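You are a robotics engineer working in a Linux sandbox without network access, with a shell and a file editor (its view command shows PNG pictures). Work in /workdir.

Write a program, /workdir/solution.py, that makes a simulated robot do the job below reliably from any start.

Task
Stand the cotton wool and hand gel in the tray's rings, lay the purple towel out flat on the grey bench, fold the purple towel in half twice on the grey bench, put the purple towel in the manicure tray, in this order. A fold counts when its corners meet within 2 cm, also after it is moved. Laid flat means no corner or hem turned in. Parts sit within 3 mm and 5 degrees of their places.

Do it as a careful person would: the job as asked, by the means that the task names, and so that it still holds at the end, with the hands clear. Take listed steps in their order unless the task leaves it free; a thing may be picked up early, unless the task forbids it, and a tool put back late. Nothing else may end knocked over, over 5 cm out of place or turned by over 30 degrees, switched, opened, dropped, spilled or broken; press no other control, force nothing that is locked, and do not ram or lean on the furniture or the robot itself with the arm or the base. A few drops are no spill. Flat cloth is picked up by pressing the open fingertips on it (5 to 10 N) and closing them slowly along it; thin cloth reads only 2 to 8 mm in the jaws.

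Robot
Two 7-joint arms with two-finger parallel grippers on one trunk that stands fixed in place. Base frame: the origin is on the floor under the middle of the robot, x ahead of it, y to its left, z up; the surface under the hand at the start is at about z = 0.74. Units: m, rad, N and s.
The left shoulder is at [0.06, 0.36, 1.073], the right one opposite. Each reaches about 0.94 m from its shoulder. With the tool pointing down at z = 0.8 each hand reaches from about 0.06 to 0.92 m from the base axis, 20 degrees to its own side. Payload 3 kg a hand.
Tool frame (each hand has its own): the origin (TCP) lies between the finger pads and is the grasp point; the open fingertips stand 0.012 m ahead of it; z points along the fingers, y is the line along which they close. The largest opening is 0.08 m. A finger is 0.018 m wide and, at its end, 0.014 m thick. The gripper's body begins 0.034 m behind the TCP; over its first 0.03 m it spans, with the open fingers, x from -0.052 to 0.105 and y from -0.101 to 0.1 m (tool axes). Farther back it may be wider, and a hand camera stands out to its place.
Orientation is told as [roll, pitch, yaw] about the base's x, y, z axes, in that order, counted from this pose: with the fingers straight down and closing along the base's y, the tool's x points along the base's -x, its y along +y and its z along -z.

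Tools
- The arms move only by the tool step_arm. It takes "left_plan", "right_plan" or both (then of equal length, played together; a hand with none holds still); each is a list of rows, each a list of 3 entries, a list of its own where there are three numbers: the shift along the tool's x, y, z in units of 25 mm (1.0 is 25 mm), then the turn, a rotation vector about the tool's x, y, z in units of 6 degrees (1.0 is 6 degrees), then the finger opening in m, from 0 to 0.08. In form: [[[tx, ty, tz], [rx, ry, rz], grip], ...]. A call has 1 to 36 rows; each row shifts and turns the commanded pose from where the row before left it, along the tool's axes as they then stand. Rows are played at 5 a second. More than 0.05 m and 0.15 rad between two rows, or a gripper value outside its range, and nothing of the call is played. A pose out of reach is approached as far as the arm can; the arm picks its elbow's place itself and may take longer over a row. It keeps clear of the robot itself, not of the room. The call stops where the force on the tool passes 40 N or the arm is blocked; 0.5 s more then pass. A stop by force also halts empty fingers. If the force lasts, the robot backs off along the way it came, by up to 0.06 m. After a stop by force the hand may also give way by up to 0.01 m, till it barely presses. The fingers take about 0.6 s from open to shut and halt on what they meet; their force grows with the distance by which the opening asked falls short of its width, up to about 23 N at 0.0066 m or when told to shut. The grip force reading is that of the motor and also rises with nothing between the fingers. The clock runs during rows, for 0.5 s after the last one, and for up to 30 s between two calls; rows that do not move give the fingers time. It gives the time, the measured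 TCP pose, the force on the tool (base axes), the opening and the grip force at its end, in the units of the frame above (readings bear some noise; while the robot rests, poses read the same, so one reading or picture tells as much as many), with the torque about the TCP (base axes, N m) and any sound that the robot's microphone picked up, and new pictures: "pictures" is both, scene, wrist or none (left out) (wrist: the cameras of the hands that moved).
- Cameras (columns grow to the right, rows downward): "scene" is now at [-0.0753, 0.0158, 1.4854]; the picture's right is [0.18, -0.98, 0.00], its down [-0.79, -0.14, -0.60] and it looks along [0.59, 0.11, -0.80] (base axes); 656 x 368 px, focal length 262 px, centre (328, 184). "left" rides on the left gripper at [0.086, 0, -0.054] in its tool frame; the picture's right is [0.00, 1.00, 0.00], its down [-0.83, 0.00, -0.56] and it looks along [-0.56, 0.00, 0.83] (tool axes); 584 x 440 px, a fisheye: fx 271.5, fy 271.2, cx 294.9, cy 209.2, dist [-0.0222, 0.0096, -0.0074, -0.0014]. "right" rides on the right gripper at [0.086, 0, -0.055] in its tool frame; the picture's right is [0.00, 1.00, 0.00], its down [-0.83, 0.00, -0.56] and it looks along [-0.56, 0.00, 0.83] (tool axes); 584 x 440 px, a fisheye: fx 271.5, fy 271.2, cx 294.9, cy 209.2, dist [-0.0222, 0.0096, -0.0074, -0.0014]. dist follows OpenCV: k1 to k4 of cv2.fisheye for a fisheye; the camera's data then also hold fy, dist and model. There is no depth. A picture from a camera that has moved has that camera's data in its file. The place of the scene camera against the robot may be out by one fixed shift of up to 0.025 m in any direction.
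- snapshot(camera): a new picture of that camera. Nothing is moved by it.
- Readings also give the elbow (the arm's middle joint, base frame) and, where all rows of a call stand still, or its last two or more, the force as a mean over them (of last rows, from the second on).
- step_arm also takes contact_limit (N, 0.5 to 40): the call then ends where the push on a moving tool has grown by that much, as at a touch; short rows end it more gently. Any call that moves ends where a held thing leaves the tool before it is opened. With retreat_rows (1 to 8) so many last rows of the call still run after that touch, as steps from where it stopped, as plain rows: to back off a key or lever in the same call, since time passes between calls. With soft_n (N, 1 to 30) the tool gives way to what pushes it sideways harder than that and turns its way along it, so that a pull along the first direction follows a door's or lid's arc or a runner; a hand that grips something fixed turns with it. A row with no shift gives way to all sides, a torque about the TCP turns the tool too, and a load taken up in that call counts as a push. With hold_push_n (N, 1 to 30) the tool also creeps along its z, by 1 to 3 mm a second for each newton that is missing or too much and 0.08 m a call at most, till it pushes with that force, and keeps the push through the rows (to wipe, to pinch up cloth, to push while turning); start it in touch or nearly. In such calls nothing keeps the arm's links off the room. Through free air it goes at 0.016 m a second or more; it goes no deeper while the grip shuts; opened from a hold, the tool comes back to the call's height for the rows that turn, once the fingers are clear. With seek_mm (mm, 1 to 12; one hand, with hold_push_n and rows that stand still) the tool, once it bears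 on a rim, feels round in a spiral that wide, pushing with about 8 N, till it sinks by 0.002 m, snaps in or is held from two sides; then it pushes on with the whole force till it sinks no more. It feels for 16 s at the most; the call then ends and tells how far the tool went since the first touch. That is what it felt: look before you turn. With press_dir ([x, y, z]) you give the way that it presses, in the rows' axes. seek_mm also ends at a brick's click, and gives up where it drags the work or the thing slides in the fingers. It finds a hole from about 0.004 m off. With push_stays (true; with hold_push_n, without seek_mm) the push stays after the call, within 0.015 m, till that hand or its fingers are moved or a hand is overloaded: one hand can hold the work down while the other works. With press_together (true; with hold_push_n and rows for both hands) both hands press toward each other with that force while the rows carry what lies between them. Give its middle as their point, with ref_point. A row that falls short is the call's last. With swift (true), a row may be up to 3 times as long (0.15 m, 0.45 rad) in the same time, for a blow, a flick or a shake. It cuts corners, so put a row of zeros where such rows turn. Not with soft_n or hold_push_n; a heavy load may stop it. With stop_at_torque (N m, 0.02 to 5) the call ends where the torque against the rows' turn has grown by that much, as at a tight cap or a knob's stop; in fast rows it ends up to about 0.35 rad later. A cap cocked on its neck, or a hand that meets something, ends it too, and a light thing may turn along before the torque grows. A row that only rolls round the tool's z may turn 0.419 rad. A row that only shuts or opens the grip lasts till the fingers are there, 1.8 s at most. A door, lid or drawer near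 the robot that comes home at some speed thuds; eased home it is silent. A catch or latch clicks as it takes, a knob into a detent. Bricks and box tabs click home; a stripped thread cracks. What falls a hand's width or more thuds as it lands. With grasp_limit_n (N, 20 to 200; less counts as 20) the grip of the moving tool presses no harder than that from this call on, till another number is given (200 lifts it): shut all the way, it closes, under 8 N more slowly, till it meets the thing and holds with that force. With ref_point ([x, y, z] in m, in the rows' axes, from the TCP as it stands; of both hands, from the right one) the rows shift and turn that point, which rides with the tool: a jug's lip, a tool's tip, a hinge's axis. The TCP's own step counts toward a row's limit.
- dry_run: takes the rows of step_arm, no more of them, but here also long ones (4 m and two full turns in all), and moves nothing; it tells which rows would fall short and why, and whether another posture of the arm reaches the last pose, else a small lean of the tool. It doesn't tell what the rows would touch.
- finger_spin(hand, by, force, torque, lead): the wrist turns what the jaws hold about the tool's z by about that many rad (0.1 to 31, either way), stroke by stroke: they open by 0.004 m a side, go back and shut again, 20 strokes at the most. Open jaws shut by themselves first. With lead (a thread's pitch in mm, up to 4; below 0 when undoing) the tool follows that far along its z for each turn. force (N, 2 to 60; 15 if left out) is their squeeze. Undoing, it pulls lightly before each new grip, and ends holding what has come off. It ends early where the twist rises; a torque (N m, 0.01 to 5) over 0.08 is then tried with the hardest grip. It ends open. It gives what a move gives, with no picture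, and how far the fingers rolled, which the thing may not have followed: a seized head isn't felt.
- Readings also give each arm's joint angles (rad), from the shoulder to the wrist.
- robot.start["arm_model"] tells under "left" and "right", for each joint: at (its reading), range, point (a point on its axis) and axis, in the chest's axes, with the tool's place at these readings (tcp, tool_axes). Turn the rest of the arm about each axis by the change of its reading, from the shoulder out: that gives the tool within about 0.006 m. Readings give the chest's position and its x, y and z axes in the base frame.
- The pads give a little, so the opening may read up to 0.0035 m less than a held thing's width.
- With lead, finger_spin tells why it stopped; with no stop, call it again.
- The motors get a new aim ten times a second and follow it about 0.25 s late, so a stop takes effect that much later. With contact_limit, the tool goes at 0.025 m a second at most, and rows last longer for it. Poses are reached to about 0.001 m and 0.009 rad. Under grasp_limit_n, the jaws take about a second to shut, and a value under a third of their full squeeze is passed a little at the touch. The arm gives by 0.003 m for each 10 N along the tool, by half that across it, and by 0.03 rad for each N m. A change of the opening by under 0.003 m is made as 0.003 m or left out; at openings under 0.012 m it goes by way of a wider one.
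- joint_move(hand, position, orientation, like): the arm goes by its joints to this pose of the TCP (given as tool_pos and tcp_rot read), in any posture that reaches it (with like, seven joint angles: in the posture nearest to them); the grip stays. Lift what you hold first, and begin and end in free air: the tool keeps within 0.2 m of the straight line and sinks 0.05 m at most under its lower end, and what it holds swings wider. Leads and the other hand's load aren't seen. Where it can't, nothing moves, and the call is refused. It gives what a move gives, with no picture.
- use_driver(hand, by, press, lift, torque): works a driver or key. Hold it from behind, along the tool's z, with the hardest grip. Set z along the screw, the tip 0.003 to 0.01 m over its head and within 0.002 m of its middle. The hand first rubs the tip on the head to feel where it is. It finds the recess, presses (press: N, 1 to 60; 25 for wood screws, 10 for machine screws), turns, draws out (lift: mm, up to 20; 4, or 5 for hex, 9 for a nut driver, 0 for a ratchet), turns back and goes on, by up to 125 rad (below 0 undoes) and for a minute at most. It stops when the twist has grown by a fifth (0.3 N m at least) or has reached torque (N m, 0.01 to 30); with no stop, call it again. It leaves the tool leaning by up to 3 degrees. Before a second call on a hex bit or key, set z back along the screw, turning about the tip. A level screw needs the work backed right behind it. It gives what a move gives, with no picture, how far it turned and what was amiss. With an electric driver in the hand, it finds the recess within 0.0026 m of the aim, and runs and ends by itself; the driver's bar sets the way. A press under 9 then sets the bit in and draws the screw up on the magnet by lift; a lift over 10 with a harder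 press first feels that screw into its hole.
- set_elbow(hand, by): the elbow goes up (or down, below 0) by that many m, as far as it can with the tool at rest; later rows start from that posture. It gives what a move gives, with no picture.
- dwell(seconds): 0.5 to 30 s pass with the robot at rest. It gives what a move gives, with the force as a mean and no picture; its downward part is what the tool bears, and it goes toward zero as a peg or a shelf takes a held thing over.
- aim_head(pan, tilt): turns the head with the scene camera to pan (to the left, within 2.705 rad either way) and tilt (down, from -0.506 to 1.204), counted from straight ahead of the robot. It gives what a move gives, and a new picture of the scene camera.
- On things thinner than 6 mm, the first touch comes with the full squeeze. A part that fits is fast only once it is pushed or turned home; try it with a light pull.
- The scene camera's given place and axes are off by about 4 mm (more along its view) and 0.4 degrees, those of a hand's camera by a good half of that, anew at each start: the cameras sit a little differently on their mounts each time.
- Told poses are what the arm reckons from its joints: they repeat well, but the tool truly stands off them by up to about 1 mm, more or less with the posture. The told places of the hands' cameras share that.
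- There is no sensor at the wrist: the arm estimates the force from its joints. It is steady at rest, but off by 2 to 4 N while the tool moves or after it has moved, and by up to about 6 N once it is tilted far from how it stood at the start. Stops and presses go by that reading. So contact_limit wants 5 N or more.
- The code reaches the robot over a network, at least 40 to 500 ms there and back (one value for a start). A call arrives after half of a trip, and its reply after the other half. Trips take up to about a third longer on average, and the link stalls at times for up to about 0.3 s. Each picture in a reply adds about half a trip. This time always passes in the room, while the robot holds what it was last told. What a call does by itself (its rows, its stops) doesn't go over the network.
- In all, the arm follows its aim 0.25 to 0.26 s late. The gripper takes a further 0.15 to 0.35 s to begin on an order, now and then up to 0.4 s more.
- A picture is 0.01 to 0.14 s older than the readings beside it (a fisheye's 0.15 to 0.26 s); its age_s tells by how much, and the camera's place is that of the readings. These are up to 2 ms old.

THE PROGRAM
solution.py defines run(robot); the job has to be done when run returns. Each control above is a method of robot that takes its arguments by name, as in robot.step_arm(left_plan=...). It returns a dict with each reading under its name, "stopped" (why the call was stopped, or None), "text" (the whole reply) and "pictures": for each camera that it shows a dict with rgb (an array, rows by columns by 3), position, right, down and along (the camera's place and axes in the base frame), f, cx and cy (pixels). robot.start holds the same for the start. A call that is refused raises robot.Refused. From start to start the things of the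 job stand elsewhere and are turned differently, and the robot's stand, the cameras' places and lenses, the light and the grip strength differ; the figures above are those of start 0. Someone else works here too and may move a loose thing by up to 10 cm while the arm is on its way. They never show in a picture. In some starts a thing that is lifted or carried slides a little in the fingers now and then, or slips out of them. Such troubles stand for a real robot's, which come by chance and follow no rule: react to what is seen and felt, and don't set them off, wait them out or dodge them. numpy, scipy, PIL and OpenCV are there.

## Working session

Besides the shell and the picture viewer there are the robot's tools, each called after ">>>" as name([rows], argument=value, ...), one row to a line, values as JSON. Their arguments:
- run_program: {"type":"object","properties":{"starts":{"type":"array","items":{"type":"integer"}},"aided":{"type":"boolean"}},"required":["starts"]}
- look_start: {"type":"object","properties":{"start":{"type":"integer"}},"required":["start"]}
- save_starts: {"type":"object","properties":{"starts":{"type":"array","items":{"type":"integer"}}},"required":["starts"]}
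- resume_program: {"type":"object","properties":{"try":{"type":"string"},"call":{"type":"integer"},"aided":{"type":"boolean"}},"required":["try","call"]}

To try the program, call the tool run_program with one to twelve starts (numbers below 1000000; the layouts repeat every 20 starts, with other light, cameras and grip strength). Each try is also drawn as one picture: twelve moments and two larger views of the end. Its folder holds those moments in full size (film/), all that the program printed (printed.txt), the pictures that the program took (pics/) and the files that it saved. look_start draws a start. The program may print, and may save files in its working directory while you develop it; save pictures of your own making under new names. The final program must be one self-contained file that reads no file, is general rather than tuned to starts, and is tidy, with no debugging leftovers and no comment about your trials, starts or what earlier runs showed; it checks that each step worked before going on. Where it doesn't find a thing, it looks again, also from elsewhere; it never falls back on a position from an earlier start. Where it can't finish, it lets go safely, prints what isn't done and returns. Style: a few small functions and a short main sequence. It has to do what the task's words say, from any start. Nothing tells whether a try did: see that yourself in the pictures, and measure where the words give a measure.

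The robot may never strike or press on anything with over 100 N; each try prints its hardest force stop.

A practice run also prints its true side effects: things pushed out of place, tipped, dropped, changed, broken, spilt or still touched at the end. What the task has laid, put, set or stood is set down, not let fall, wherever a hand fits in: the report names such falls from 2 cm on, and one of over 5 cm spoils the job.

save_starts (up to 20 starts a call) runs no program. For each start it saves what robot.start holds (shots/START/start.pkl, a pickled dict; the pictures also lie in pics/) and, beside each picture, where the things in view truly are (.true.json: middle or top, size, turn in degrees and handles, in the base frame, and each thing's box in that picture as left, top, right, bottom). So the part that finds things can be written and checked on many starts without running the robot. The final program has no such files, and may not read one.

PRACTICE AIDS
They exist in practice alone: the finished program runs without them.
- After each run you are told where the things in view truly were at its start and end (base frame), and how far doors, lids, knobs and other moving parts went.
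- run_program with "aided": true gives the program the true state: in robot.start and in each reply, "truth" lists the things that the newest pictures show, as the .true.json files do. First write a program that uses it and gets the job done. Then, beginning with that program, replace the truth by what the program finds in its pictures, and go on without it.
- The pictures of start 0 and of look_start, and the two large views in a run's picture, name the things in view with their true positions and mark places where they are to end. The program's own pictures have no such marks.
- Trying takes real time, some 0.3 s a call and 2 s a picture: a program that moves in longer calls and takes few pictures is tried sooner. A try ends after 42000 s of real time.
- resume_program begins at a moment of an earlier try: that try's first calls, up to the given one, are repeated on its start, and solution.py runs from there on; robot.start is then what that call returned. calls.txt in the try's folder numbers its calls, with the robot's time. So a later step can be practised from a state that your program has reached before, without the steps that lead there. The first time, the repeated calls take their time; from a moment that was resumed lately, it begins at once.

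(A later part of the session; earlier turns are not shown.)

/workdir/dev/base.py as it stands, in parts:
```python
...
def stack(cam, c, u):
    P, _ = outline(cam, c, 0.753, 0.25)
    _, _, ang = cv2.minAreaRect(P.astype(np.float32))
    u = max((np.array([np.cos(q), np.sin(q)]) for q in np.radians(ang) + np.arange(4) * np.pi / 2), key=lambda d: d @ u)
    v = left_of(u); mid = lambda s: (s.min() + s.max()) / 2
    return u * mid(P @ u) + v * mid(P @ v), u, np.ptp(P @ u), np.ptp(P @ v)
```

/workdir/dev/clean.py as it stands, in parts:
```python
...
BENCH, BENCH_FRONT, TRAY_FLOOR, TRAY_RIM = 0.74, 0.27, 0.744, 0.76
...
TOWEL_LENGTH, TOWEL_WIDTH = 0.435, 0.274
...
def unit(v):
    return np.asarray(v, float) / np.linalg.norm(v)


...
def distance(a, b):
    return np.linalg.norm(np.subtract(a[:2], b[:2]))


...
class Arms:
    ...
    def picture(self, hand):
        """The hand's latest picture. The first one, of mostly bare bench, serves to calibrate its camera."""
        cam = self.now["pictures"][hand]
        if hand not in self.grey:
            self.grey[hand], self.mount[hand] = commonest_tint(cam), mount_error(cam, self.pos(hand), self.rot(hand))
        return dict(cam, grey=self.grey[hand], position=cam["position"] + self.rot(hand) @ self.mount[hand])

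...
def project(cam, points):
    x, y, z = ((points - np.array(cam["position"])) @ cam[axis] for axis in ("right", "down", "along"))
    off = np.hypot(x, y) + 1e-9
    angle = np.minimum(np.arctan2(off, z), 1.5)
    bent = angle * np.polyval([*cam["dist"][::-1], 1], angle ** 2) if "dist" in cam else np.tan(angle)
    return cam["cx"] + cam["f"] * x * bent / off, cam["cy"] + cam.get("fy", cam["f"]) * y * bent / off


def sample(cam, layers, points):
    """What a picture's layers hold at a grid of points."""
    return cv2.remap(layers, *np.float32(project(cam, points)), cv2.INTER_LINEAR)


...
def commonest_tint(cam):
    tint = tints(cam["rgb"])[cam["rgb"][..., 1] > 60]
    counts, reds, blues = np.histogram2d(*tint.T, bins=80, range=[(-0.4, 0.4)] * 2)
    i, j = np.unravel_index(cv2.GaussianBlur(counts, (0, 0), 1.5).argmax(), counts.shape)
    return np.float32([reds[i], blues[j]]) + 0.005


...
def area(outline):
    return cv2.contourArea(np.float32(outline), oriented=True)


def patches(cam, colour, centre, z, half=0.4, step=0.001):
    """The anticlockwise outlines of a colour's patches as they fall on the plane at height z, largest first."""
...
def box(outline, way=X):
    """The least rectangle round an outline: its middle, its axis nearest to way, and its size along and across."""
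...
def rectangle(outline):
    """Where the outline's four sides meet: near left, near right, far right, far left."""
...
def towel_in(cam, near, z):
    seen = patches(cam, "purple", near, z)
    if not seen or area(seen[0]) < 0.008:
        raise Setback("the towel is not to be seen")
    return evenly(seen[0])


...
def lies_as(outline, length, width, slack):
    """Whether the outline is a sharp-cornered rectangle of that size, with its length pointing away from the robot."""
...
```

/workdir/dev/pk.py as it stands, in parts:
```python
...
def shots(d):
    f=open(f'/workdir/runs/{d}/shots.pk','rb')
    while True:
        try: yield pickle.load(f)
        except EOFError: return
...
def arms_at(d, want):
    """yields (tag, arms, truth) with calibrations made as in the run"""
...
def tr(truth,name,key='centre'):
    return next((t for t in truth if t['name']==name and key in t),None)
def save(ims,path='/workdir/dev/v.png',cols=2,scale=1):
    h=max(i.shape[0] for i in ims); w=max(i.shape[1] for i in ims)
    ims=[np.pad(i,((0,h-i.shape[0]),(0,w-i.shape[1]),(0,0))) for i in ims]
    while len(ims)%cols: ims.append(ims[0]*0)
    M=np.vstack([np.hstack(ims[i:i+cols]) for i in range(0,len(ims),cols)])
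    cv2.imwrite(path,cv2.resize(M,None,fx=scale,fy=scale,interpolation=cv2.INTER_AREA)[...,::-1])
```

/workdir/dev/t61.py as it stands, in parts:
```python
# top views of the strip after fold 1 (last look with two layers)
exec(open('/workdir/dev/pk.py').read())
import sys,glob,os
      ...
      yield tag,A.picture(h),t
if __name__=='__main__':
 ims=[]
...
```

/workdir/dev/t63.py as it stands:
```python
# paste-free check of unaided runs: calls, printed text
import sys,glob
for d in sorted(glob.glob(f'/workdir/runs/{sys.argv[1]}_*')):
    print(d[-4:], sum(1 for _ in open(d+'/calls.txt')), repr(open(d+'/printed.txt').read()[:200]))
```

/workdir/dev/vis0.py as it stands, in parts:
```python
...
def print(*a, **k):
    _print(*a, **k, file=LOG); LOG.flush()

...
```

>>> run_program(starts=[1012,1013,1014,1015,1016,1017,1018,1019,1020,1021,1022,1023])

```text
start 1012: the program ran to its end; ended at 206 s after 74 calls; force stops 0; side effects: none; picture: runs/044_start1012/film.png
truly, at the start (base frame, m): manicure tray middle [0.466, 0.263, 0.75], turned -83.0 degrees; cotton wool jar middle [0.491, 0.48, 0.774], turned -67.0 degrees; hand gel bottle middle [0.403, 0.467, 0.784], turned -74.0 degrees; purple towel middle [0.503, -0.045, 0.762], its own corners [[0.567, -0.014, 0.743], [0.517, 0.06, 0.743], [0.391, 0.034, 0.75], [0.421, -0.201, 0.753]], 31% lying open; grey bench top [0.647, -0.31, 0.74], turned 90.0 degrees; manicure tray top [0.471, 0.22, 0.744], turned 97.0 degrees; black powder jar middle [0.546, -0.39, 0.761], turned -90.0 degrees; yellow powder jar middle [0.611, -0.39, 0.761], turned -90.0 degrees; green lacquer bottle middle [0.676, -0.39, 0.774], turned -90.0 degrees; purple powder jar middle [0.546, -0.455, 0.761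], turned -90.0 degrees; beige powder jar middle [0.611, -0.455, 0.761], turned -90.0 degrees; red lacquer bottle middle [0.741, -0.39, 0.774], turned -90.0 degrees; orange lacquer bottle middle [0.676, -0.455, 0.774], turned -90.0 degrees
truly, at the end (base frame, m): manicure tray middle [0.466, 0.263, 0.75], turned -83.0 degrees; cotton wool jar middle [0.512, 0.37, 0.778], turned -67.0 degrees; hand gel bottle middle [0.394, 0.354, 0.788], turned -73.0 degrees; purple towel middle [0.474, 0.223, 0.757], its own corners [[0.577, 0.299, 0.763], [0.54, 0.292, 0.766], [0.568, 0.308, 0.747], [0.571, 0.307, 0.76]], 27% lying open; grey bench top [0.647, -0.31, 0.74], turned 90.0 degrees; manicure tray top [0.471, 0.22, 0.744], turned 97.0 degrees; purple powder jar middle [0.546, -0.455, 0.761], turned -90.0 degrees; black powder jar middle [0.546, -0.39, 0.761], turned -90.0 degrees; beige powder jar middle [0.611, -0.455, 0.761], turned -90.0 degrees; stepped side middle [0.639, -0.519, 0.801], turned -90.0 degrees; yellow powder jar middle [0.611, -0.39, 0.761], turned -90.0 degrees; stepped side middle [0.639, -0.571, 0.801], turned -90.0 degrees; slotted block middle [0.639, -0.545, 0.748], turned -90.0 degrees; orange lacquer bottle middle [0.676, -0.455, 0.774], turned -90.0 degrees; silver glitter pot middle [0.551, -0.665, 0.753], turned -90.0 degrees; green lacquer bottle middle [0.676, -0.39, 0.774], turned -90.0 degrees

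start 1013: the program ran to its end; ended at 199 s after 87 calls; force stops 0; side effects: none; picture: runs/044_start1013/film.png
truly, at the start (base frame, m): manicure tray middle [0.433, 0.148, 0.75], turned -92.0 degrees; cotton wool jar middle [0.544, 0.399, 0.774], turned -103.0 degrees; hand gel bottle middle [0.41, 0.385, 0.784], turned -84.0 degrees; purple towel middle [0.547, -0.261, 0.76], its own corners [[0.598, -0.215, 0.743], [0.527, -0.156, 0.743], [0.436, -0.192, 0.76], [0.517, -0.443, 0.753]], 33% lying open; grey bench top [0.647, -0.41, 0.74], turned 90.0 degrees; manicure tray top [0.432, 0.104, 0.744], turned 88.0 degrees; black powder jar middle [0.546, -0.49, 0.761], turned -90.0 degrees; yellow powder jar middle [0.611, -0.49, 0.761], turned -90.0 degrees; green lacquer bottle middle [0.676, -0.49, 0.774], turned -90.0 degrees; purple powder jar middle [0.546, -0.555, 0.761], turned -90.0 degrees; beige powder jar middle [0.611, -0.555, 0.761], turned -90.0 degrees; red lacquer bottle middle [0.741, -0.49, 0.774], turned -90.0 degrees; orange lacquer bottle middle [0.676, -0.555, 0.774], turned -90.0 degrees; stepped side middle [0.639, -0.619, 0.801], turned -90.0 degrees; blue lacquer bottle middle [0.741, -0.555, 0.774], turned -90.0 degrees
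truly, at the end (base frame, m): manicure tray middle [0.433, 0.148, 0.75], turned -92.0 degrees; cotton wool jar middle [0.496, 0.246, 0.778], turned -97.0 degrees; hand gel bottle middle [0.375, 0.25, 0.788], turned -84.0 degrees; purple towel middle [0.431, 0.101, 0.756], its own corners [[0.543, 0.149, 0.761], [0.529, 0.15, 0.765], [0.55, 0.153, 0.747], [0.549, 0.144, 0.754]], 26% lying open; grey bench top [0.647, -0.41, 0.74], turned 90.0 degrees; manicure tray top [0.432, 0.104, 0.744], turned 88.0 degrees; black powder jar middle [0.546, -0.49, 0.761], turned -90.0 degrees; purple powder jar middle [0.546, -0.555, 0.761], turned -90.0 degrees; yellow powder jar middle [0.611, -0.49, 0.761], turned -90.0 degrees; beige powder jar middle [0.611, -0.555, 0.761], turned -90.0 degrees; green lacquer bottle middle [0.676, -0.49, 0.774], turned -90.0 degrees; stepped side middle [0.639, -0.619, 0.801], turned -90.0 degrees; orange lacquer bottle middle [0.676, -0.555, 0.774], turned -90.0 degrees; stepped side middle [0.639, -0.671, 0.801], turned -90.0 degrees; slotted block middle [0.639, -0.645, 0.748], turned -90.0 degrees; red lacquer bottle middle [0.741, -0.49, 0.774], turned -90.0 degrees

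start 1014: the program ran to its end; ended at 190 s after 77 calls; force stops 0; side effects: none; picture: runs/044_start1014/film.png
truly, at the start (base frame, m): manicure tray middle [0.492, 0.364, 0.75], turned -87.0 degrees; cotton wool jar middle [0.521, 0.597, 0.774], turned -116.0 degrees; hand gel bottle middle [0.422, 0.596, 0.784], turned -74.0 degrees; purple towel middle [0.518, 0.023, 0.762], its own corners [[0.58, 0.05, 0.743], [0.525, 0.125, 0.743], [0.426, 0.116, 0.744], [0.433, -0.142, 0.753]], 35% lying open; grey bench top [0.647, -0.21, 0.74], turned 90.0 degrees; manicure tray top [0.494, 0.321, 0.744], turned 93.0 degrees; yellow powder jar middle [0.611, -0.29, 0.761], turned -90.0 degrees; black powder jar middle [0.546, -0.29, 0.761], turned -90.0 degrees; green lacquer bottle middle [0.676, -0.29, 0.774], turned -90.0 degrees; red lacquer bottle middle [0.741, -0.29, 0.774], turned -90.0 degrees; beige powder jar middle [0.611, -0.355, 0.761], turned -90.0 degrees; purple powder jar middle [0.546, -0.355, 0.761], turned -90.0 degrees; orange lacquer bottle middle [0.676, -0.355, 0.774], turned -90.0 degrees; blue lacquer bottle middle [0.741, -0.355, 0.774], turned -90.0 degrees
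truly, at the end (base frame, m): manicure tray middle [0.492, 0.364, 0.75], turned -87.0 degrees; cotton wool jar middle [0.546, 0.468, 0.778], turned -116.0 degrees; hand gel bottle middle [0.427, 0.462, 0.788], turned -73.0 degrees; purple towel middle [0.493, 0.321, 0.755], its own corners [[0.599, 0.392, 0.76], [0.586, 0.391, 0.767], [0.592, 0.391, 0.747], [0.597, 0.387, 0.754]], 27% lying open; grey bench top [0.647, -0.21, 0.74], turned 90.0 degrees; manicure tray top [0.494, 0.321, 0.744], turned 93.0 degrees; silver glitter pot middle [0.551, -0.565, 0.753], turned -90.0 degrees; purple powder jar middle [0.546, -0.355, 0.761], turned -90.0 degrees; stepped side middle [0.639, -0.471, 0.801], turned -90.0 degrees; stepped side middle [0.639, -0.419, 0.801], turned -90.0 degrees; beige powder jar middle [0.611, -0.355, 0.761], turned -90.0 degrees; gold glitter pot middle [0.551, -0.635, 0.753], turned -90.0 degrees; slotted block middle [0.639, -0.445, 0.748], turned -90.0 degrees; black powder jar middle [0.546, -0.29, 0.761], turned -90.0 degrees; orange lacquer bottle middle [0.676, -0.355, 0.774], turned -90.0 degrees; yellow powder jar middle [0.611, -0.29, 0.761], turned -90.0 degrees

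start 1015: the program ran to its end; ended at 200 s after 75 calls; force stops 0; side effects: none; picture: runs/044_start1015/film.png
truly, at the start (base frame, m): manicure tray middle [0.491, 0.269, 0.75], turned -88.0 degrees; cotton wool jar middle [0.501, 0.473, 0.774], turned -78.0 degrees; hand gel bottle middle [0.404, 0.49, 0.784], turned -73.0 degrees; purple towel middle [0.476, -0.181, 0.761], its own corners [[0.525, -0.136, 0.743], [0.457, -0.076, 0.743], [0.359, -0.113, 0.745], [0.446, -0.361, 0.753]], 34% lying open; grey bench top [0.647, -0.31, 0.74], turned 90.0 degrees; manicure tray top [0.492, 0.225, 0.744], turned 92.0 degrees; black powder jar middle [0.546, -0.39, 0.761], turned -90.0 degrees; yellow powder jar middle [0.611, -0.39, 0.761], turned -90.0 degrees; green lacquer bottle middle [0.676, -0.39, 0.774], turned -90.0 degrees; purple powder jar middle [0.546, -0.455, 0.761], turned -90.0 degrees; beige powder jar middle [0.611, -0.455, 0.761], turned -90.0 degrees; red lacquer bottle middle [0.741, -0.39, 0.774], turned -90.0 degrees; orange lacquer bottle middle [0.676, -0.455, 0.774], turned -90.0 degrees; stepped side middle [0.639, -0.519, 0.801], turned -90.0 degrees; blue lacquer bottle middle [0.741, -0.455, 0.774], turned -90.0 degrees; slotted block middle [0.639, -0.545, 0.748], turned -90.0 degrees
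truly, at the end (base frame, m): manicure tray middle [0.491, 0.268, 0.75], turned -88.0 degrees; cotton wool jar middle [0.548, 0.371, 0.778], turned -78.0 degrees; hand gel bottle middle [0.428, 0.367, 0.788], turned -72.0 degrees; purple towel middle [0.49, 0.225, 0.755], its own corners [[0.602, 0.287, 0.761], [0.588, 0.283, 0.766], [0.594, 0.29, 0.747], [0.597, 0.288, 0.756]], 26% lying open; grey bench top [0.647, -0.31, 0.74], turned 90.0 degrees; manicure tray top [0.492, 0.225, 0.744], turned 92.0 degrees; purple powder jar middle [0.546, -0.455, 0.761], turned -90.0 degrees; black powder jar middle [0.546, -0.39, 0.761], turned -90.0 degrees; beige powder jar middle [0.611, -0.455, 0.761], turned -90.0 degrees; stepped side middle [0.639, -0.519, 0.801], turned -90.0 degrees; yellow powder jar middle [0.611, -0.39, 0.761], turned -90.0 degrees; stepped side middle [0.639, -0.571, 0.801], turned -90.0 degrees; slotted block middle [0.639, -0.545, 0.748], turned -90.0 degrees; orange lacquer bottle middle [0.676, -0.455, 0.774], turned -90.0 degrees; silver glitter pot middle [0.551, -0.665, 0.753], turned -90.0 degrees; green lacquer bottle middle [0.676, -0.39, 0.774], turned -90.0 degrees

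start 1016: the program ran to its end; ended at 186 s after 75 calls; force stops 0; side effects: none; picture: runs/044_start1016/film.png
truly, at the start (base frame, m): manicure tray middle [0.485, 0.268, 0.75], turned -90.0 degrees; cotton wool jar middle [0.492, 0.481, 0.774], turned -97.0 degrees; hand gel bottle middle [0.402, 0.474, 0.784], turned -60.0 degrees; purple towel middle [0.519, -0.044, 0.761], its own corners [[0.586, -0.026, 0.743], [0.543, 0.051, 0.743], [0.462, 0.066, 0.744], [0.396, -0.163, 0.754]], 31% lying open; grey bench top [0.647, -0.31, 0.74], turned 90.0 degrees; manicure tray top [0.485, 0.224, 0.744], turned 90.0 degrees; green lacquer bottle middle [0.676, -0.39, 0.774], turned -90.0 degrees; red lacquer bottle middle [0.741, -0.39, 0.774], turned -90.0 degrees; yellow powder jar middle [0.611, -0.39, 0.761], turned -90.0 degrees; black powder jar middle [0.546, -0.39, 0.761], turned -90.0 degrees; orange lacquer bottle middle [0.676, -0.455, 0.774], turned -90.0 degrees; blue lacquer bottle middle [0.741, -0.455, 0.774], turned -90.0 degrees; beige powder jar middle [0.611, -0.455, 0.761], turned -90.0 degrees; purple powder jar middle [0.546, -0.455, 0.761], turned -90.0 degrees; stepped side middle [0.639, -0.519, 0.801], turned -90.0 degrees
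truly, at the end (base frame, m): manicure tray middle [0.485, 0.268, 0.75], turned -90.0 degrees; cotton wool jar middle [0.545, 0.368, 0.778], turned -97.0 degrees; hand gel bottle middle [0.425, 0.368, 0.788], turned -60.0 degrees; purple towel middle [0.48, 0.225, 0.756], its own corners [[0.59, 0.284, 0.763], [0.576, 0.29, 0.767], [0.583, 0.287, 0.747], [0.586, 0.29, 0.758]], 27% lying open; grey bench top [0.647, -0.31, 0.74], turned 90.0 degrees; manicure tray top [0.485, 0.224, 0.744], turned 90.0 degrees; purple powder jar middle [0.546, -0.455, 0.761], turned -90.0 degrees; black powder jar middle [0.546, -0.39, 0.761], turned -90.0 degrees; beige powder jar middle [0.611, -0.455, 0.761], turned -90.0 degrees; stepped side middle [0.639, -0.519, 0.801], turned -90.0 degrees; yellow powder jar middle [0.611, -0.39, 0.761], turned -90.0 degrees; stepped side middle [0.639, -0.571, 0.801], turned -90.0 degrees; slotted block middle [0.639, -0.545, 0.748], turned -90.0 degrees; orange lacquer bottle middle [0.676, -0.455, 0.774], turned -90.0 degrees; silver glitter pot middle [0.551, -0.665, 0.753], turned -90.0 degrees; green lacquer bottle middle [0.676, -0.39, 0.774], turned -90.0 degrees

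start 1017: the program ran to its end; ended at 235 s after 89 calls; force stops 0; side effects: none; picture: runs/044_start1017/film.png
truly, at the start (base frame, m): manicure tray middle [0.476, 0.2, 0.75], turned 90.0 degrees; cotton wool jar middle [0.506, 0.421, 0.774], turned -83.0 degrees; hand gel bottle middle [0.409, 0.426, 0.784], turned -74.0 degrees; purple towel middle [0.472, -0.139, 0.763], its own corners [[0.535, -0.122, 0.743], [0.491, -0.036, 0.743], [0.377, -0.043, 0.744], [0.372, -0.295, 0.753]], 34% lying open; grey bench top [0.647, -0.36, 0.74], turned 90.0 degrees; manicure tray top [0.477, 0.243, 0.744], turned -90.0 degrees; yellow powder jar middle [0.611, -0.44, 0.761], turned -90.0 degrees; black powder jar middle [0.546, -0.44, 0.761], turned -90.0 degrees; green lacquer bottle middle [0.676, -0.44, 0.774], turned -90.0 degrees; red lacquer bottle middle [0.741, -0.44, 0.774], turned -90.0 degrees; beige powder jar middle [0.611, -0.505, 0.761], turned -90.0 degrees; purple powder jar middle [0.546, -0.505, 0.761], turned -90.0 degrees; orange lacquer bottle middle [0.676, -0.505, 0.774], turned -90.0 degrees; blue lacquer bottle middle [0.741, -0.505, 0.774], turned -90.0 degrees; stepped side middle [0.639, -0.569, 0.801], turned -90.0 degrees
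truly, at the end (base frame, m): manicure tray middle [0.476, 0.2, 0.75], turned 90.0 degrees; cotton wool jar middle [0.416, 0.1, 0.778], turned -83.0 degrees; hand gel bottle middle [0.536, 0.099, 0.788], turned -74.0 degrees; purple towel middle [0.475, 0.241, 0.756], its own corners [[0.585, 0.3, 0.761], [0.573, 0.303, 0.766], [0.581, 0.305, 0.747], [0.582, 0.303, 0.756]], 26% lying open; grey bench top [0.647, -0.36, 0.74], turned 90.0 degrees; manicure tray top [0.477, 0.243, 0.744], turned -90.0 degrees; purple powder jar middle [0.546, -0.505, 0.761], turned -90.0 degrees; black powder jar middle [0.546, -0.44, 0.761], turned -90.0 degrees; beige powder jar middle [0.611, -0.505, 0.761], turned -90.0 degrees; yellow powder jar middle [0.611, -0.44, 0.761], turned -90.0 degrees; stepped side middle [0.639, -0.569, 0.801], turned -90.0 degrees; orange lacquer bottle middle [0.676, -0.505, 0.774], turned -90.0 degrees; green lacquer bottle middle [0.676, -0.44, 0.774], turned -90.0 degrees; stepped side middle [0.639, -0.621, 0.801], turned -90.0 degrees; slotted block middle [0.639, -0.595, 0.748], turned -90.0 degrees; silver glitter pot middle [0.551, -0.715, 0.753], turned -90.0 degrees

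start 1018: the program ran to its end; ended at 218 s after 85 calls; force stops 0; side effects: none; picture: runs/044_start1018/film.png
truly, at the start (base frame, m): manicure tray middle [0.509, 0.267, 0.75], turned -95.0 degrees; cotton wool jar middle [0.51, 0.498, 0.774], turned -68.0 degrees; hand gel bottle middle [0.417, 0.498, 0.784], turned -95.0 degrees; purple towel middle [0.515, -0.134, 0.761], its own corners [[0.563, -0.097, 0.743], [0.503, -0.029, 0.743], [0.405, -0.058, 0.745], [0.472, -0.313, 0.753]], 34% lying open; grey bench top [0.647, -0.31, 0.74], turned 90.0 degrees; manicure tray top [0.505, 0.224, 0.744], turned 85.0 degrees; black powder jar middle [0.546, -0.39, 0.761], turned -90.0 degrees; yellow powder jar middle [0.611, -0.39, 0.761], turned -90.0 degrees; green lacquer bottle middle [0.676, -0.39, 0.774], turned -90.0 degrees; purple powder jar middle [0.546, -0.455, 0.761], turned -90.0 degrees; beige powder jar middle [0.611, -0.455, 0.761], turned -90.0 degrees; red lacquer bottle middle [0.741, -0.39, 0.774], turned -90.0 degrees; orange lacquer bottle middle [0.676, -0.455, 0.774], turned -90.0 degrees; stepped side middle [0.639, -0.519, 0.801], turned -90.0 degrees; blue lacquer bottle middle [0.741, -0.455, 0.774], turned -90.0 degrees
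truly, at the end (base frame, m): manicure tray middle [0.509, 0.267, 0.75], turned -95.0 degrees; cotton wool jar middle [0.578, 0.362, 0.778], turned -69.0 degrees; hand gel bottle middle [0.459, 0.373, 0.788], turned -95.0 degrees; purple towel middle [0.502, 0.223, 0.756], its own corners [[0.618, 0.274, 0.758], [0.604, 0.278, 0.765], [0.613, 0.272, 0.747], [0.614, 0.275, 0.753]], 26% lying open; grey bench top [0.647, -0.31, 0.74], turned 90.0 degrees; manicure tray top [0.505, 0.224, 0.744], turned 85.0 degrees; purple powder jar middle [0.546, -0.455, 0.761], turned -90.0 degrees; black powder jar middle [0.546, -0.39, 0.761], turned -90.0 degrees; beige powder jar middle [0.611, -0.455, 0.761], turned -90.0 degrees; stepped side middle [0.639, -0.519, 0.801], turned -90.0 degrees; yellow powder jar middle [0.611, -0.39, 0.761], turned -90.0 degrees; stepped side middle [0.639, -0.571, 0.801], turned -90.0 degrees; slotted block middle [0.639, -0.545, 0.748], turned -90.0 degrees; orange lacquer bottle middle [0.676, -0.455, 0.774], turned -90.0 degrees; silver glitter pot middle [0.551, -0.665, 0.753], turned -90.0 degrees; green lacquer bottle middle [0.676, -0.39, 0.774], turned -90.0 degrees

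start 1019: the program ran to its end; ended at 196 s after 74 calls; force stops 0; side effects: none; picture: runs/044_start1019/film.png
truly, at the start (base frame, m): manicure tray middle [0.481, 0.247, 0.75], turned -81.0 degrees; cotton wool jar middle [0.516, 0.472, 0.774], turned -99.0 degrees; hand gel bottle middle [0.404, 0.452, 0.784], turned -84.0 degrees; purple towel middle [0.507, -0.15, 0.762], its own corners [[0.567, -0.121, 0.743], [0.514, -0.049, 0.743], [0.406, -0.062, 0.745], [0.43, -0.32, 0.752]], 35% lying open; grey bench top [0.647, -0.31, 0.74], turned 90.0 degrees; manicure tray top [0.487, 0.204, 0.744], turned 99.0 degrees; black powder jar middle [0.546, -0.39, 0.761], turned -90.0 degrees; yellow powder jar middle [0.611, -0.39, 0.761], turned -90.0 degrees; green lacquer bottle middle [0.676, -0.39, 0.774], turned -90.0 degrees; red lacquer bottle middle [0.741, -0.39, 0.774], turned -90.0 degrees; purple powder jar middle [0.546, -0.455, 0.761], turned -90.0 degrees; beige powder jar middle [0.611, -0.455, 0.761], turned -90.0 degrees; orange lacquer bottle middle [0.676, -0.455, 0.774], turned -90.0 degrees; blue lacquer bottle middle [0.741, -0.455, 0.774], turned -90.0 degrees; stepped side middle [0.639, -0.519, 0.801], turned -90.0 degrees
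truly, at the end (base frame, m): manicure tray middle [0.481, 0.247, 0.75], turned -81.0 degrees; cotton wool jar middle [0.524, 0.356, 0.778], turned -100.0 degrees; hand gel bottle middle [0.406, 0.338, 0.788], turned -84.0 degrees; purple towel middle [0.484, 0.207, 0.757], its own corners [[0.581, 0.285, 0.765], [0.564, 0.29, 0.768], [0.576, 0.29, 0.747], [0.578, 0.285, 0.757]], 26% lying open; grey bench top [0.647, -0.31, 0.74], turned 90.0 degrees; manicure tray top [0.487, 0.204, 0.744], turned 99.0 degrees; purple powder jar middle [0.546, -0.455, 0.761], turned -90.0 degrees; black powder jar middle [0.546, -0.39, 0.761], turned -90.0 degrees; beige powder jar middle [0.611, -0.455, 0.761], turned -90.0 degrees; stepped side middle [0.639, -0.519, 0.801], turned -90.0 degrees; yellow powder jar middle [0.611, -0.39, 0.761], turned -90.0 degrees; stepped side middle [0.639, -0.571, 0.801], turned -90.0 degrees; slotted block middle [0.639, -0.545, 0.748], turned -90.0 degrees; orange lacquer bottle middle [0.676, -0.455, 0.774], turned -90.0 degrees; silver glitter pot middle [0.551, -0.665, 0.753], turned -90.0 degrees; green lacquer bottle middle [0.676, -0.39, 0.774], turned -90.0 degrees

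start 1020: the program ran to its end; ended at 208 s after 84 calls; force stops 0; side effects: none; picture: runs/044_start1020/film.png
truly, at the start (base frame, m): manicure tray middle [0.489, 0.246, 0.75], turned -5.0 degrees; cotton wool jar middle [0.528, 0.495, 0.774], turned -118.0 degrees; hand gel bottle middle [0.429, 0.487, 0.784], turned -101.0 degrees; purple towel middle [0.497, -0.038, 0.761], its own corners [[0.565, -0.018, 0.743], [0.523, 0.059, 0.743], [0.428, 0.069, 0.744], [0.375, -0.159, 0.754]], 31% lying open; grey bench top [0.647, -0.31, 0.74], turned 90.0 degrees; manicure tray top [0.532, 0.242, 0.744], turned 175.0 degrees; black powder jar middle [0.546, -0.39, 0.761], turned -90.0 degrees; yellow powder jar middle [0.611, -0.39, 0.761], turned -90.0 degrees; green lacquer bottle middle [0.676, -0.39, 0.774], turned -90.0 degrees
truly, at the end (base frame, m): manicure tray middle [0.488, 0.246, 0.75], turned -5.0 degrees; cotton wool jar middle [0.393, 0.315, 0.778], turned -117.0 degrees; hand gel bottle middle [0.383, 0.196, 0.788], turned -101.0 degrees; purple towel middle [0.53, 0.242, 0.755], its own corners [[0.586, 0.127, 0.76], [0.586, 0.14, 0.766], [0.587, 0.136, 0.747], [0.586, 0.131, 0.754]], 26% lying open; grey bench top [0.647, -0.31, 0.74], turned 90.0 degrees; manicure tray top [0.531, 0.242, 0.744], turned 175.0 degrees; purple powder jar middle [0.546, -0.455, 0.761], turned -90.0 degrees; black powder jar middle [0.546, -0.39, 0.761], turned -90.0 degrees; beige powder jar middle [0.611, -0.455, 0.761], turned -90.0 degrees; stepped side middle [0.639, -0.519, 0.801], turned -90.0 degrees; yellow powder jar middle [0.611, -0.39, 0.761], turned -90.0 degrees; stepped side middle [0.639, -0.571, 0.801], turned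 -90.0 degrees; slotted block middle [0.639, -0.545, 0.748], turned -90.0 degrees; orange lacquer bottle middle [0.676, -0.455, 0.774], turned -90.0 degrees; silver glitter pot middle [0.551, -0.665, 0.753], turned -90.0 degrees; green lacquer bottle middle [0.676, -0.39, 0.774], turned -90.0 degrees

start 1021: the program ran to its end; ended at 351 s after 128 calls; force stops 0; side effects: none; picture: runs/044_start1021/film.png
truly, at the start (base frame, m): manicure tray middle [0.558, 0.272, 0.75], turned -90.0 degrees; cotton wool jar middle [0.533, 0.51, 0.774], turned -100.0 degrees; hand gel bottle middle [0.43, 0.478, 0.784], turned -105.0 degrees; purple towel middle [0.51, -0.133, 0.76], its own corners [[0.564, -0.098, 0.743], [0.498, -0.03, 0.743], [0.402, -0.053, 0.745], [0.455, -0.313, 0.753]], 35% lying open; grey bench top [0.647, -0.31, 0.74], turned 90.0 degrees; manicure tray top [0.559, 0.228, 0.744], turned 90.0 degrees; black powder jar middle [0.546, -0.39, 0.761], turned -90.0 degrees; yellow powder jar middle [0.611, -0.39, 0.761], turned -90.0 degrees; green lacquer bottle middle [0.676, -0.39, 0.774], turned -90.0 degrees; purple powder jar middle [0.546, -0.455, 0.761], turned -90.0 degrees; beige powder jar middle [0.611, -0.455, 0.761], turned -90.0 degrees; red lacquer bottle middle [0.741, -0.39, 0.774], turned -90.0 degrees; orange lacquer bottle middle [0.676, -0.455, 0.774], turned -90.0 degrees; stepped side middle [0.639, -0.519, 0.801], turned -90.0 degrees; blue lacquer bottle middle [0.741, -0.455, 0.774], turned -90.0 degrees; slotted block middle [0.639, -0.545, 0.748], turned -90.0 degrees
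truly, at the end (base frame, m): manicure tray middle [0.553, 0.254, 0.75], turned -86.0 degrees; cotton wool jar middle [0.605, 0.359, 0.778], turned -97.0 degrees; hand gel bottle middle [0.487, 0.349, 0.788], turned 23.0 degrees; purple towel middle [0.558, 0.209, 0.756], its own corners [[0.665, 0.274, 0.758], [0.651, 0.28, 0.766], [0.659, 0.278, 0.747], [0.66, 0.279, 0.756]], 26% lying open; grey bench top [0.647, -0.31, 0.74], turned 90.0 degrees; manicure tray top [0.557, 0.21, 0.744], turned 94.0 degrees; purple powder jar middle [0.546, -0.455, 0.761], turned -90.0 degrees; black powder jar middle [0.546, -0.39, 0.761], turned -90.0 degrees; beige powder jar middle [0.611, -0.455, 0.761], turned -90.0 degrees; stepped side middle [0.639, -0.519, 0.801], turned -90.0 degrees; yellow powder jar middle [0.611, -0.39, 0.761], turned -90.0 degrees; stepped side middle [0.639, -0.571, 0.801], turned -90.0 degrees; slotted block middle [0.639, -0.545, 0.748], turned -90.0 degrees; orange lacquer bottle middle [0.676, -0.455, 0.774], turned -90.0 degrees; silver glitter pot middle [0.551, -0.665, 0.753], turned -90.0 degrees; green lacquer bottle middle [0.676, -0.39, 0.774], turned -90.0 degrees

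start 1022: the program ran to its end; ended at 222 s after 83 calls; force stops 0; side effects: none; picture: runs/044_start1022/film.png
truly, at the start (base frame, m): manicure tray middle [0.559, 0.149, 0.75], turned -6.0 degrees; cotton wool jar middle [0.524, 0.377, 0.774], turned -89.0 degrees; hand gel bottle middle [0.403, 0.398, 0.784], turned -96.0 degrees; purple towel middle [0.475, -0.217, 0.762], its own corners [[0.537, -0.193, 0.743], [0.488, -0.112, 0.743], [0.378, -0.127, 0.752], [0.401, -0.388, 0.753]], 33% lying open; grey bench top [0.647, -0.41, 0.74], turned 90.0 degrees; manicure tray top [0.602, 0.144, 0.744], turned 174.0 degrees; black powder jar middle [0.546, -0.49, 0.761], turned -90.0 degrees; yellow powder jar middle [0.611, -0.49, 0.761], turned -90.0 degrees; purple powder jar middle [0.546, -0.555, 0.761], turned -90.0 degrees; green lacquer bottle middle [0.676, -0.49, 0.774], turned -90.0 degrees; beige powder jar middle [0.611, -0.555, 0.761], turned -90.0 degrees; orange lacquer bottle middle [0.676, -0.555, 0.774], turned -90.0 degrees; red lacquer bottle middle [0.741, -0.49, 0.774], turned -90.0 degrees; stepped side middle [0.639, -0.619, 0.801], turned -90.0 degrees; blue lacquer bottle middle [0.741, -0.555, 0.774], turned -90.0 degrees
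truly, at the end (base frame, m): manicure tray middle [0.559, 0.149, 0.75], turned -6.0 degrees; cotton wool jar middle [0.465, 0.22, 0.778], turned -89.0 degrees; hand gel bottle middle [0.454, 0.1, 0.788], turned -95.0 degrees; purple towel middle [0.603, 0.144, 0.756], its own corners [[0.653, 0.03, 0.763], [0.656, 0.042, 0.769], [0.659, 0.035, 0.747], [0.657, 0.033, 0.759]], 26% lying open; grey bench top [0.647, -0.41, 0.74], turned 90.0 degrees; manicure tray top [0.602, 0.145, 0.744], turned 174.0 degrees; black powder jar middle [0.546, -0.49, 0.761], turned -90.0 degrees; purple powder jar middle [0.546, -0.555, 0.761], turned -90.0 degrees; yellow powder jar middle [0.611, -0.49, 0.761], turned -90.0 degrees; beige powder jar middle [0.611, -0.555, 0.761], turned -90.0 degrees; green lacquer bottle middle [0.676, -0.49, 0.774], turned -90.0 degrees; stepped side middle [0.639, -0.619, 0.801], turned -90.0 degrees; orange lacquer bottle middle [0.676, -0.555, 0.774], turned -90.0 degrees; stepped side middle [0.639, -0.671, 0.801], turned -90.0 degrees; slotted block middle [0.639, -0.645, 0.748], turned -90.0 degrees; red lacquer bottle middle [0.741, -0.49, 0.774], turned -90.0 degrees

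start 1023: the program ran to its end; ended at 188 s after 77 calls; force stops 0; side effects: none; picture: runs/044_start1023/film.png
truly, at the start (base frame, m): manicure tray middle [0.504, 0.308, 0.75], turned -96.0 degrees; cotton wool jar middle [0.5, 0.557, 0.774], turned -74.0 degrees; hand gel bottle middle [0.411, 0.505, 0.784], turned -104.0 degrees; purple towel middle [0.499, -0.025, 0.761], its own corners [[0.56, 0.004, 0.743], [0.517, 0.081, 0.743], [0.413, 0.075, 0.745], [0.415, -0.188, 0.753]], 33% lying open; grey bench top [0.647, -0.26, 0.74], turned 90.0 degrees; manicure tray top [0.5, 0.265, 0.744], turned 84.0 degrees; yellow powder jar middle [0.611, -0.34, 0.761], turned -90.0 degrees; black powder jar middle [0.546, -0.34, 0.761], turned -90.0 degrees; green lacquer bottle middle [0.676, -0.34, 0.774], turned -90.0 degrees; red lacquer bottle middle [0.741, -0.34, 0.774], turned -90.0 degrees; beige powder jar middle [0.611, -0.405, 0.761], turned -90.0 degrees; purple powder jar middle [0.546, -0.405, 0.761], turned -90.0 degrees; orange lacquer bottle middle [0.676, -0.405, 0.774], turned -90.0 degrees; blue lacquer bottle middle [0.741, -0.405, 0.774], turned -90.0 degrees; stepped side middle [0.639, -0.469, 0.801], turned -90.0 degrees; slotted block middle [0.639, -0.495, 0.748], turned -90.0 degrees
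truly, at the end (base frame, m): manicure tray middle [0.504, 0.308, 0.75], turned -96.0 degrees; cotton wool jar middle [0.573, 0.4, 0.778], turned -74.0 degrees; hand gel bottle middle [0.455, 0.414, 0.788], turned -104.0 degrees; purple towel middle [0.501, 0.263, 0.756], its own corners [[0.614, 0.313, 0.759], [0.604, 0.314, 0.766], [0.616, 0.313, 0.747], [0.616, 0.305, 0.755]], 26% lying open; grey bench top [0.647, -0.26, 0.74], turned 90.0 degrees; manicure tray top [0.5, 0.264, 0.744], turned 84.0 degrees; purple powder jar middle [0.546, -0.405, 0.761], turned -90.0 degrees; stepped side middle [0.639, -0.469, 0.801], turned -90.0 degrees; stepped side middle [0.639, -0.521, 0.801], turned -90.0 degrees; beige powder jar middle [0.611, -0.405, 0.761], turned -90.0 degrees; black powder jar middle [0.546, -0.34, 0.761], turned -90.0 degrees; silver glitter pot middle [0.551, -0.615, 0.753], turned -90.0 degrees; slotted block middle [0.639, -0.495, 0.748], turned -90.0 degrees; yellow powder jar middle [0.611, -0.34, 0.761], turned -90.0 degrees; orange lacquer bottle middle [0.676, -0.405, 0.774], turned -90.0 degrees; gold glitter pot middle [0.551, -0.685, 0.753], turned -90.0 degrees
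```

```bash
cd /workdir; python3 dev/t63.py 044
cat > dev/t64.py <<'E'
# top views from the pictures saved by a clean run: run:start:lastN
import sys,glob,json,os
exec(open('/workdir/dev/pk.py').read())
from PIL import Image
def cams(d):
    for f in sorted(glob.glob(f'/workdir/runs/{d}/pics/*.json')):
        if 'scene' in f or 'true' in f: continue
        c=json.load(open(f)); c['rgb']=np.array(Image.open(f[:-5]+'.png').convert('RGB')); yield os.path.basename(f)[:-5],c
def towel_views(d):
    grey={}
    for n,c in cams(d):
        h=n[4:]
        if int(n[:3])>0 and h not in grey: grey[h]=commonest_tint(c)
        if h not in grey: continue
        c['grey']=grey[h]; p=np.array(c['position'])
        if not (abs(p[2]-1.07)<.012 or abs(p[2]-.965)<.012): continue
        s=patches(c,'purple',p,.75,.35,.002)
        if s and area(s[0])>.015 and distance(box(s[0])[0],p)<.25 and (p[2]<1 or distance(box(s[0])[0],p)<.08): yield n,c,box(s[0])[0]
if __name__=='__main__':
  ims=[]
  for a in sys.argv[1:]:
    r,s,k=a.split(':')
    for n,cam,c in list(towel_views(f'{r}_start{s}'))[-int(k):]:
        g=np.stack(np.mgrid[0.13:-0.13:-0.00125*.6,-0.24:0.24:0.00125*.8],-1)[...,::-1]+c
        g=np.stack(np.mgrid[0.14:-0.14:-0.001,-0.24:0.24:0.001],-1)[...,::-1]+c
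        u,v=np.float32(project(cam,np.insert(g,2,0.755,-1))); im=cv2.remap(cam['rgb'],u,v,cv2.INTER_CUBIC)
        m=np.median(im[120:160,200:280,2]); im=np.uint8(np.clip((im*(150/m)-40)*1.5,0,255))
        cv2.putText(im,s+' '+n,(2,14),0,.5,(255,0,0)); ims.append(im)
  save(ims,cols=int(k) if int(k)>2 else 4,scale=.85)
E
python3 dev/t64.py 044:1012:5 044:1013:5 044:1019:5
```

```text
1012 74 ''
1013 87 ''
1014 77 ''
1015 75 ''
1016 75 ''
1017 89 ''
1018 85 ''
1019 74 ''
1020 84 ''
1021 128 ''
1022 83 ''
1023 77 ''
```

View /workdir/dev/v.png

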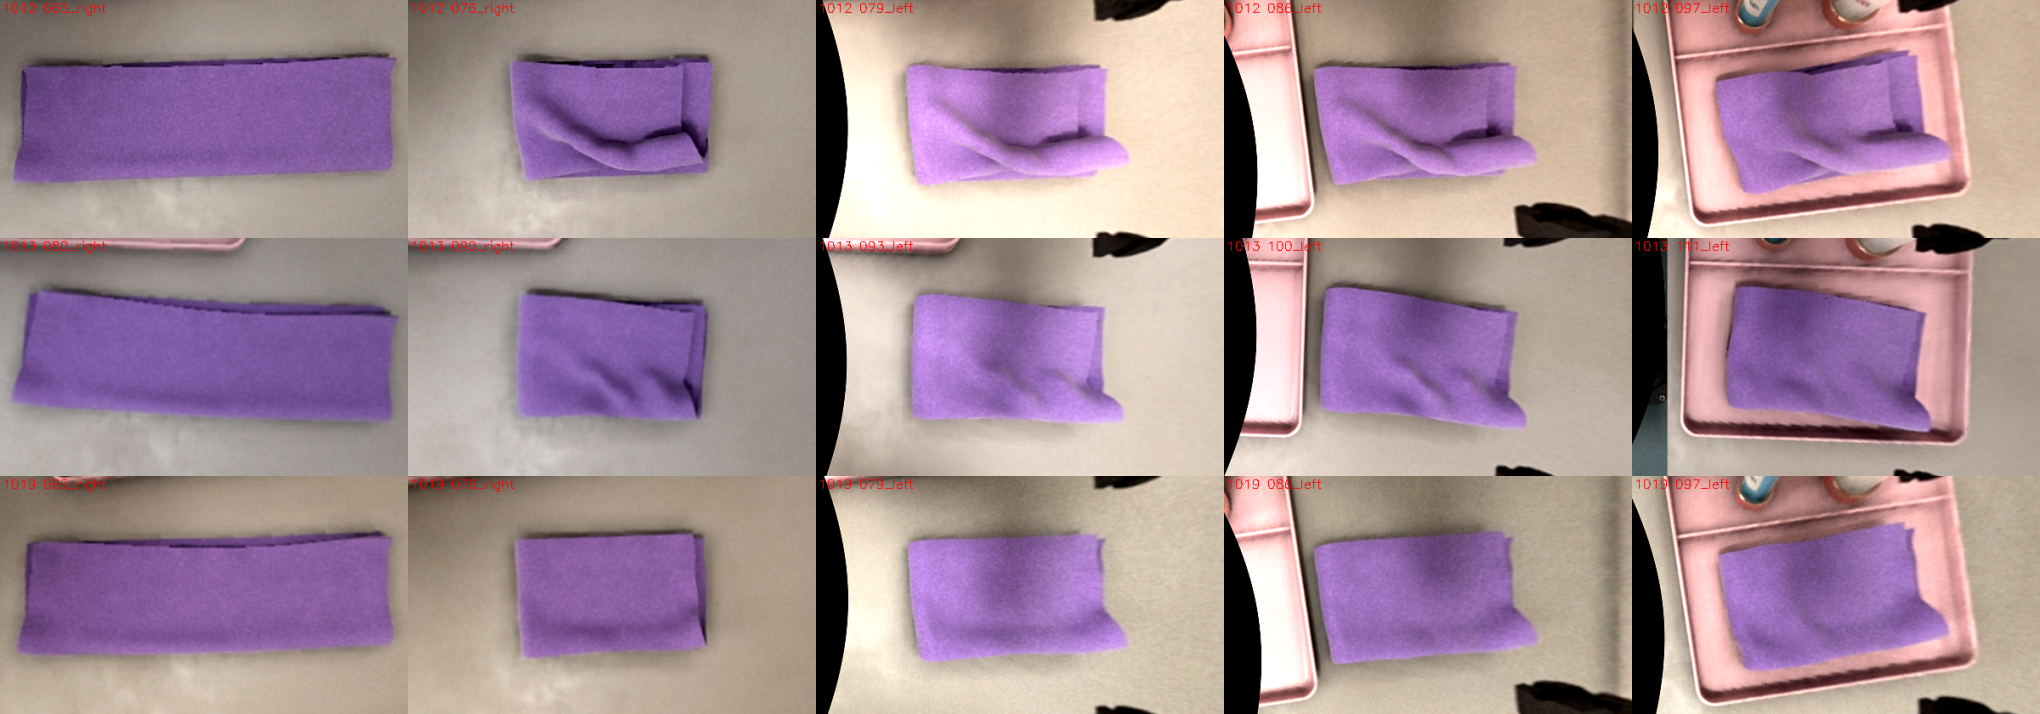

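```bash
cd /workdir; cat > dev/t65.py <<'E'
import sys,glob,os,re,pickle
exec(open('/workdir/dev/pk.py').read())
def stacks(d):
  for tag,A,T in arms_at(d,lambda t:t.split()[1]=='look_at_towel'):
    t=tr(T,'purple towel')
    if not t: continue
    K=np.array(t['own_corners']); D=np.linalg.norm(K[:,None,:2]-K[None,:,:2],axis=2)
    if D.max()<.07 and t['lies_open']<.31:
      c=np.array(t['centre']); h=min(A.now['pictures'],key=lambda h:distance(A.now['pictures'][h]['position'],c))
      yield tag,A.picture(h),t
out=[]
for d in sorted(glob.glob('/workdir/runs/0[234]*')):
    d=os.path.basename(d)
    if not '029'<=d[:3] or d[:3] in('032','040','044') or not os.path.exists(f'/workdir/runs/{d}/shots.pk'): continue
    log=open(f'/workdir/runs/{d}/log.txt').read(); m=re.search(r'END.*MAX (\d+)',log)
    for tag,cam,t in stacks(d): out.append((d[:3]+':'+d[-3:]+':'+tag.split()[0],cam,t,int(m.group(1)) if m else -1))
pickle.dump(out,open('/tmp/stacks.pk','wb')); print(len(out))
E
python3 dev/t65.py
cat > dev/t66.py <<'E'
import pickle,sys
exec(open('/workdir/dev/pk.py').read())
S=pickle.load(open('/tmp/stacks.pk','rb'))
def prof(cam,corner,inward,along,a,b,z):
    spots=np.stack(np.mgrid[0:0.05:0.001,a:b:0.002],-1)
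    light=sample(cam,cam['rgb'],np.insert(corner+spots@[inward,along],2,z,-1)).mean(axis=(1,2))
    r=light[4:]/light[:-4]; return np.argmax(r)+2,r.max()
rows=[]
for name,cam,t,end in S:
    K=np.array(t['own_corners'])[:,:2]; o=towel_in(cam,np.array(t['centre'][:2]),BENCH+.01); R=rectangle(o); al=box(o)[1]
    if not lies_as(o,TOWEL_LENGTH/2,TOWEL_WIDTH/2,.04): print('not stack',name); continue
    a=K@al*1000; D=np.linalg.norm(K[:,None]-K[None],axis=2).max()*1000
    s,r=prof(cam,R[3],-al,unit(R[2]-R[3]),.015,.045,BENCH+.01)
    rows.append((s,r,a.max()-a[1],D,end,name))
rows.sort()
import collections
by=collections.defaultdict(list)
for s,r,tr_,D,end,name in rows: by[s].append('%d/%d%s'%(tr_,D,'(%s r%.2f)'%(name,r) if abs(s+3-tr_)>5 else ''))
for s in by: print(s,len(by[s]),' '.join(by[s]))
E
python3 dev/t66.py
```

```text
167
2 4 1/7 21/26(033:305:64 r1.20) 21/22(038:330:45 r1.25) 5/6
3 2 4/17 4/20
4 4 8/13 7/14 5/12 10/13
5 4 9/16 8/19 7/11 8/15
6 6 9/18 11/19 9/18 8/11 10/15 8/20
7 8 12/18 11/12 11/15 10/14 11/12 10/12 9/11 11/16
8 10 11/13 11/19 12/18 11/19 10/14 13/13 10/15 10/14 7/12 9/11
9 19 12/12 15/17 13/14 14/15 12/17 12/15 12/13 12/16 11/11 11/14 13/16 13/14 12/15 13/14 11/14 12/16 11/13 12/17 11/13
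10 13 12/13 15/15 12/13 12/17 14/15 11/12 11/11 12/16 14/19 12/13 15/25 16/30 12/13
11 21 13/14 14/16 14/14 14/16 15/16 13/14 14/15 13/13 14/21 12/13 13/13 13/13 14/14 12/14 11/12 12/17 12/15 14/18 13/13 13/14 13/13
12 24 16/16 13/17 18/21 14/17 16/19 15/15 14/15 14/14 13/14 18/19 14/14 13/14 14/19 13/13 14/15 11/19 14/14 14/15 13/15 14/18 14/16 14/16 14/15 13/17
13 25 10/13(038:325:29 r1.08) 18/19 14/15 15/20 15/22 16/18 13/14 17/24 14/17 15/20 13/13 15/17 14/15 13/13 15/19 15/21 14/17 14/16 14/15 14/19 15/18 14/15 14/19 12/12 16/26
14 15 16/17 15/16 20/20 13/16 14/15 15/15 15/15 15/19 16/16 15/16 15/21 16/22 15/15 17/23 13/13
15 6 16/22 18/22 17/22 13/15 13/14 17/17
16 3 14/14 18/18 17/17
17 1 22/22
18 1 16/17
21 1 24/29
```

```bash
cd /workdir; cat > dev/t67.py <<'E'
import pickle,sys
__name__='x'
exec(open('/workdir/dev/t64.py').read())
S=pickle.load(open('/tmp/stacks.pk','rb'))
def prof(cam,o,a=.015,b=.045,z=BENCH+.01):
    R=rectangle(o); al=box(o)[1]
    spots=np.stack(np.mgrid[0:0.05:0.001,a:b:0.002],-1)
    light=sample(cam,cam['rgb'],np.insert(R[3]+spots@[-al,unit(R[2]-R[3])],2,z,-1)).mean(axis=(1,2))
    return light[4:]/light[:-4]
items=[]
for name,cam,t,end in S:
    K=np.array(t['own_corners'])[:,:2]; o=towel_in(cam,np.array(t['centre'][:2]),BENCH+.01); a=K@box(o)[1]*1000
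    items.append((name,a.max()-a[1],prof(cam,o),cam,o))
for run in('040','044'):
  for d in sorted(glob.glob(f'/workdir/runs/{run}_*')):
    d=os.path.basename(d)
    for n,cam,c in towel_views(d):
        if cam['position'][2]<1: continue
        o=towel_in(cam,c,BENCH+.01)
        if lies_as(o,TOWEL_LENGTH/2,TOWEL_WIDTH/2,.04): items.append((d[-4:],np.nan,prof(cam,o),cam,o))
pickle.dump(items,open('/tmp/items.pk','wb'))
E
python3 dev/t67.py; cat > dev/t68.py <<'E'
import pickle,numpy as np
from scipy.ndimage import maximum_filter1d
I=pickle.load(open('/tmp/items.pk','rb'))
def pick(r,frac,least):
    e=np.log(r); pk=np.flatnonzero((e==maximum_filter1d(e,7))&(e>=min(e.max(),max(least,frac*e.max())))); return pk[-1]+2
for frac,least in((1,0),(.5,.05),(.33,.06),(.25,.07),(0,.08),(0,.1)):
    err=np.array([pick(r,frac,least)+2.5-t for n,t,r,*_ in I if t==t])
    print(frac,least,'sd %.1f'%err.std(),'big',[(n,int(t),pick(r,frac,least)) for n,t,r,*_ in I if t==t and abs(pick(r,frac,least)+2.5-t)>5.5])
print([(n,int(pick(r,.33,.06)),round(r.max(),2)) for n,t,r,*_ in I if t!=t])
E
python3 dev/t68.py | sed 's/np.int64//g; s/np.float64//g'
```

```text
1 0 sd 2.4 big [('033:305:64', 21, (2)), ('038:330:45', 21, (2))]
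0.5 0.05 sd 2.3 big [('038:327:29', 16, (25)), ('038:330:45', 21, (2))]
0.33 0.06 sd 2.4 big [('031:256:67', 9, (17)), ('038:327:29', 16, (25)), ('038:330:45', 21, (2))]
0.25 0.07 sd 2.1 big [('038:330:45', 21, (2))]
0 0.08 sd 2.1 big [('038:330:45', 21, (2))]
0 0.1 sd 2.1 big [('038:330:45', 21, (2))]
[('1000', 14, (1.31)), ('1001', 12, (1.19)), ('1002', 2, (1.2)), ('1003', 9, (1.39)), ('1004', 7, (1.29)), ('1005', 12, (1.17)), ('1006', 14, (1.18)), ('1007', 13, (1.29)), ('1008', 8, (1.25)), ('1009', 7, (1.25)), ('1010', 11, (1.25)), ('1011', 12, (1.22)), ('1012', 34, (1.23)), ('1013', 17, (1.19)), ('1014', 14, (1.43)), ('1015', 13, (1.26)), ('1016', 12, (1.27)), ('1017', 10, (1.21)), ('1018', 9, (1.22)), ('1019', 11, (1.22)), ('1020', 15, (1.29)), ('1021', 9, (1.24)), ('1022', 6, (1.29)), ('1023', 5, (1.72))]
```

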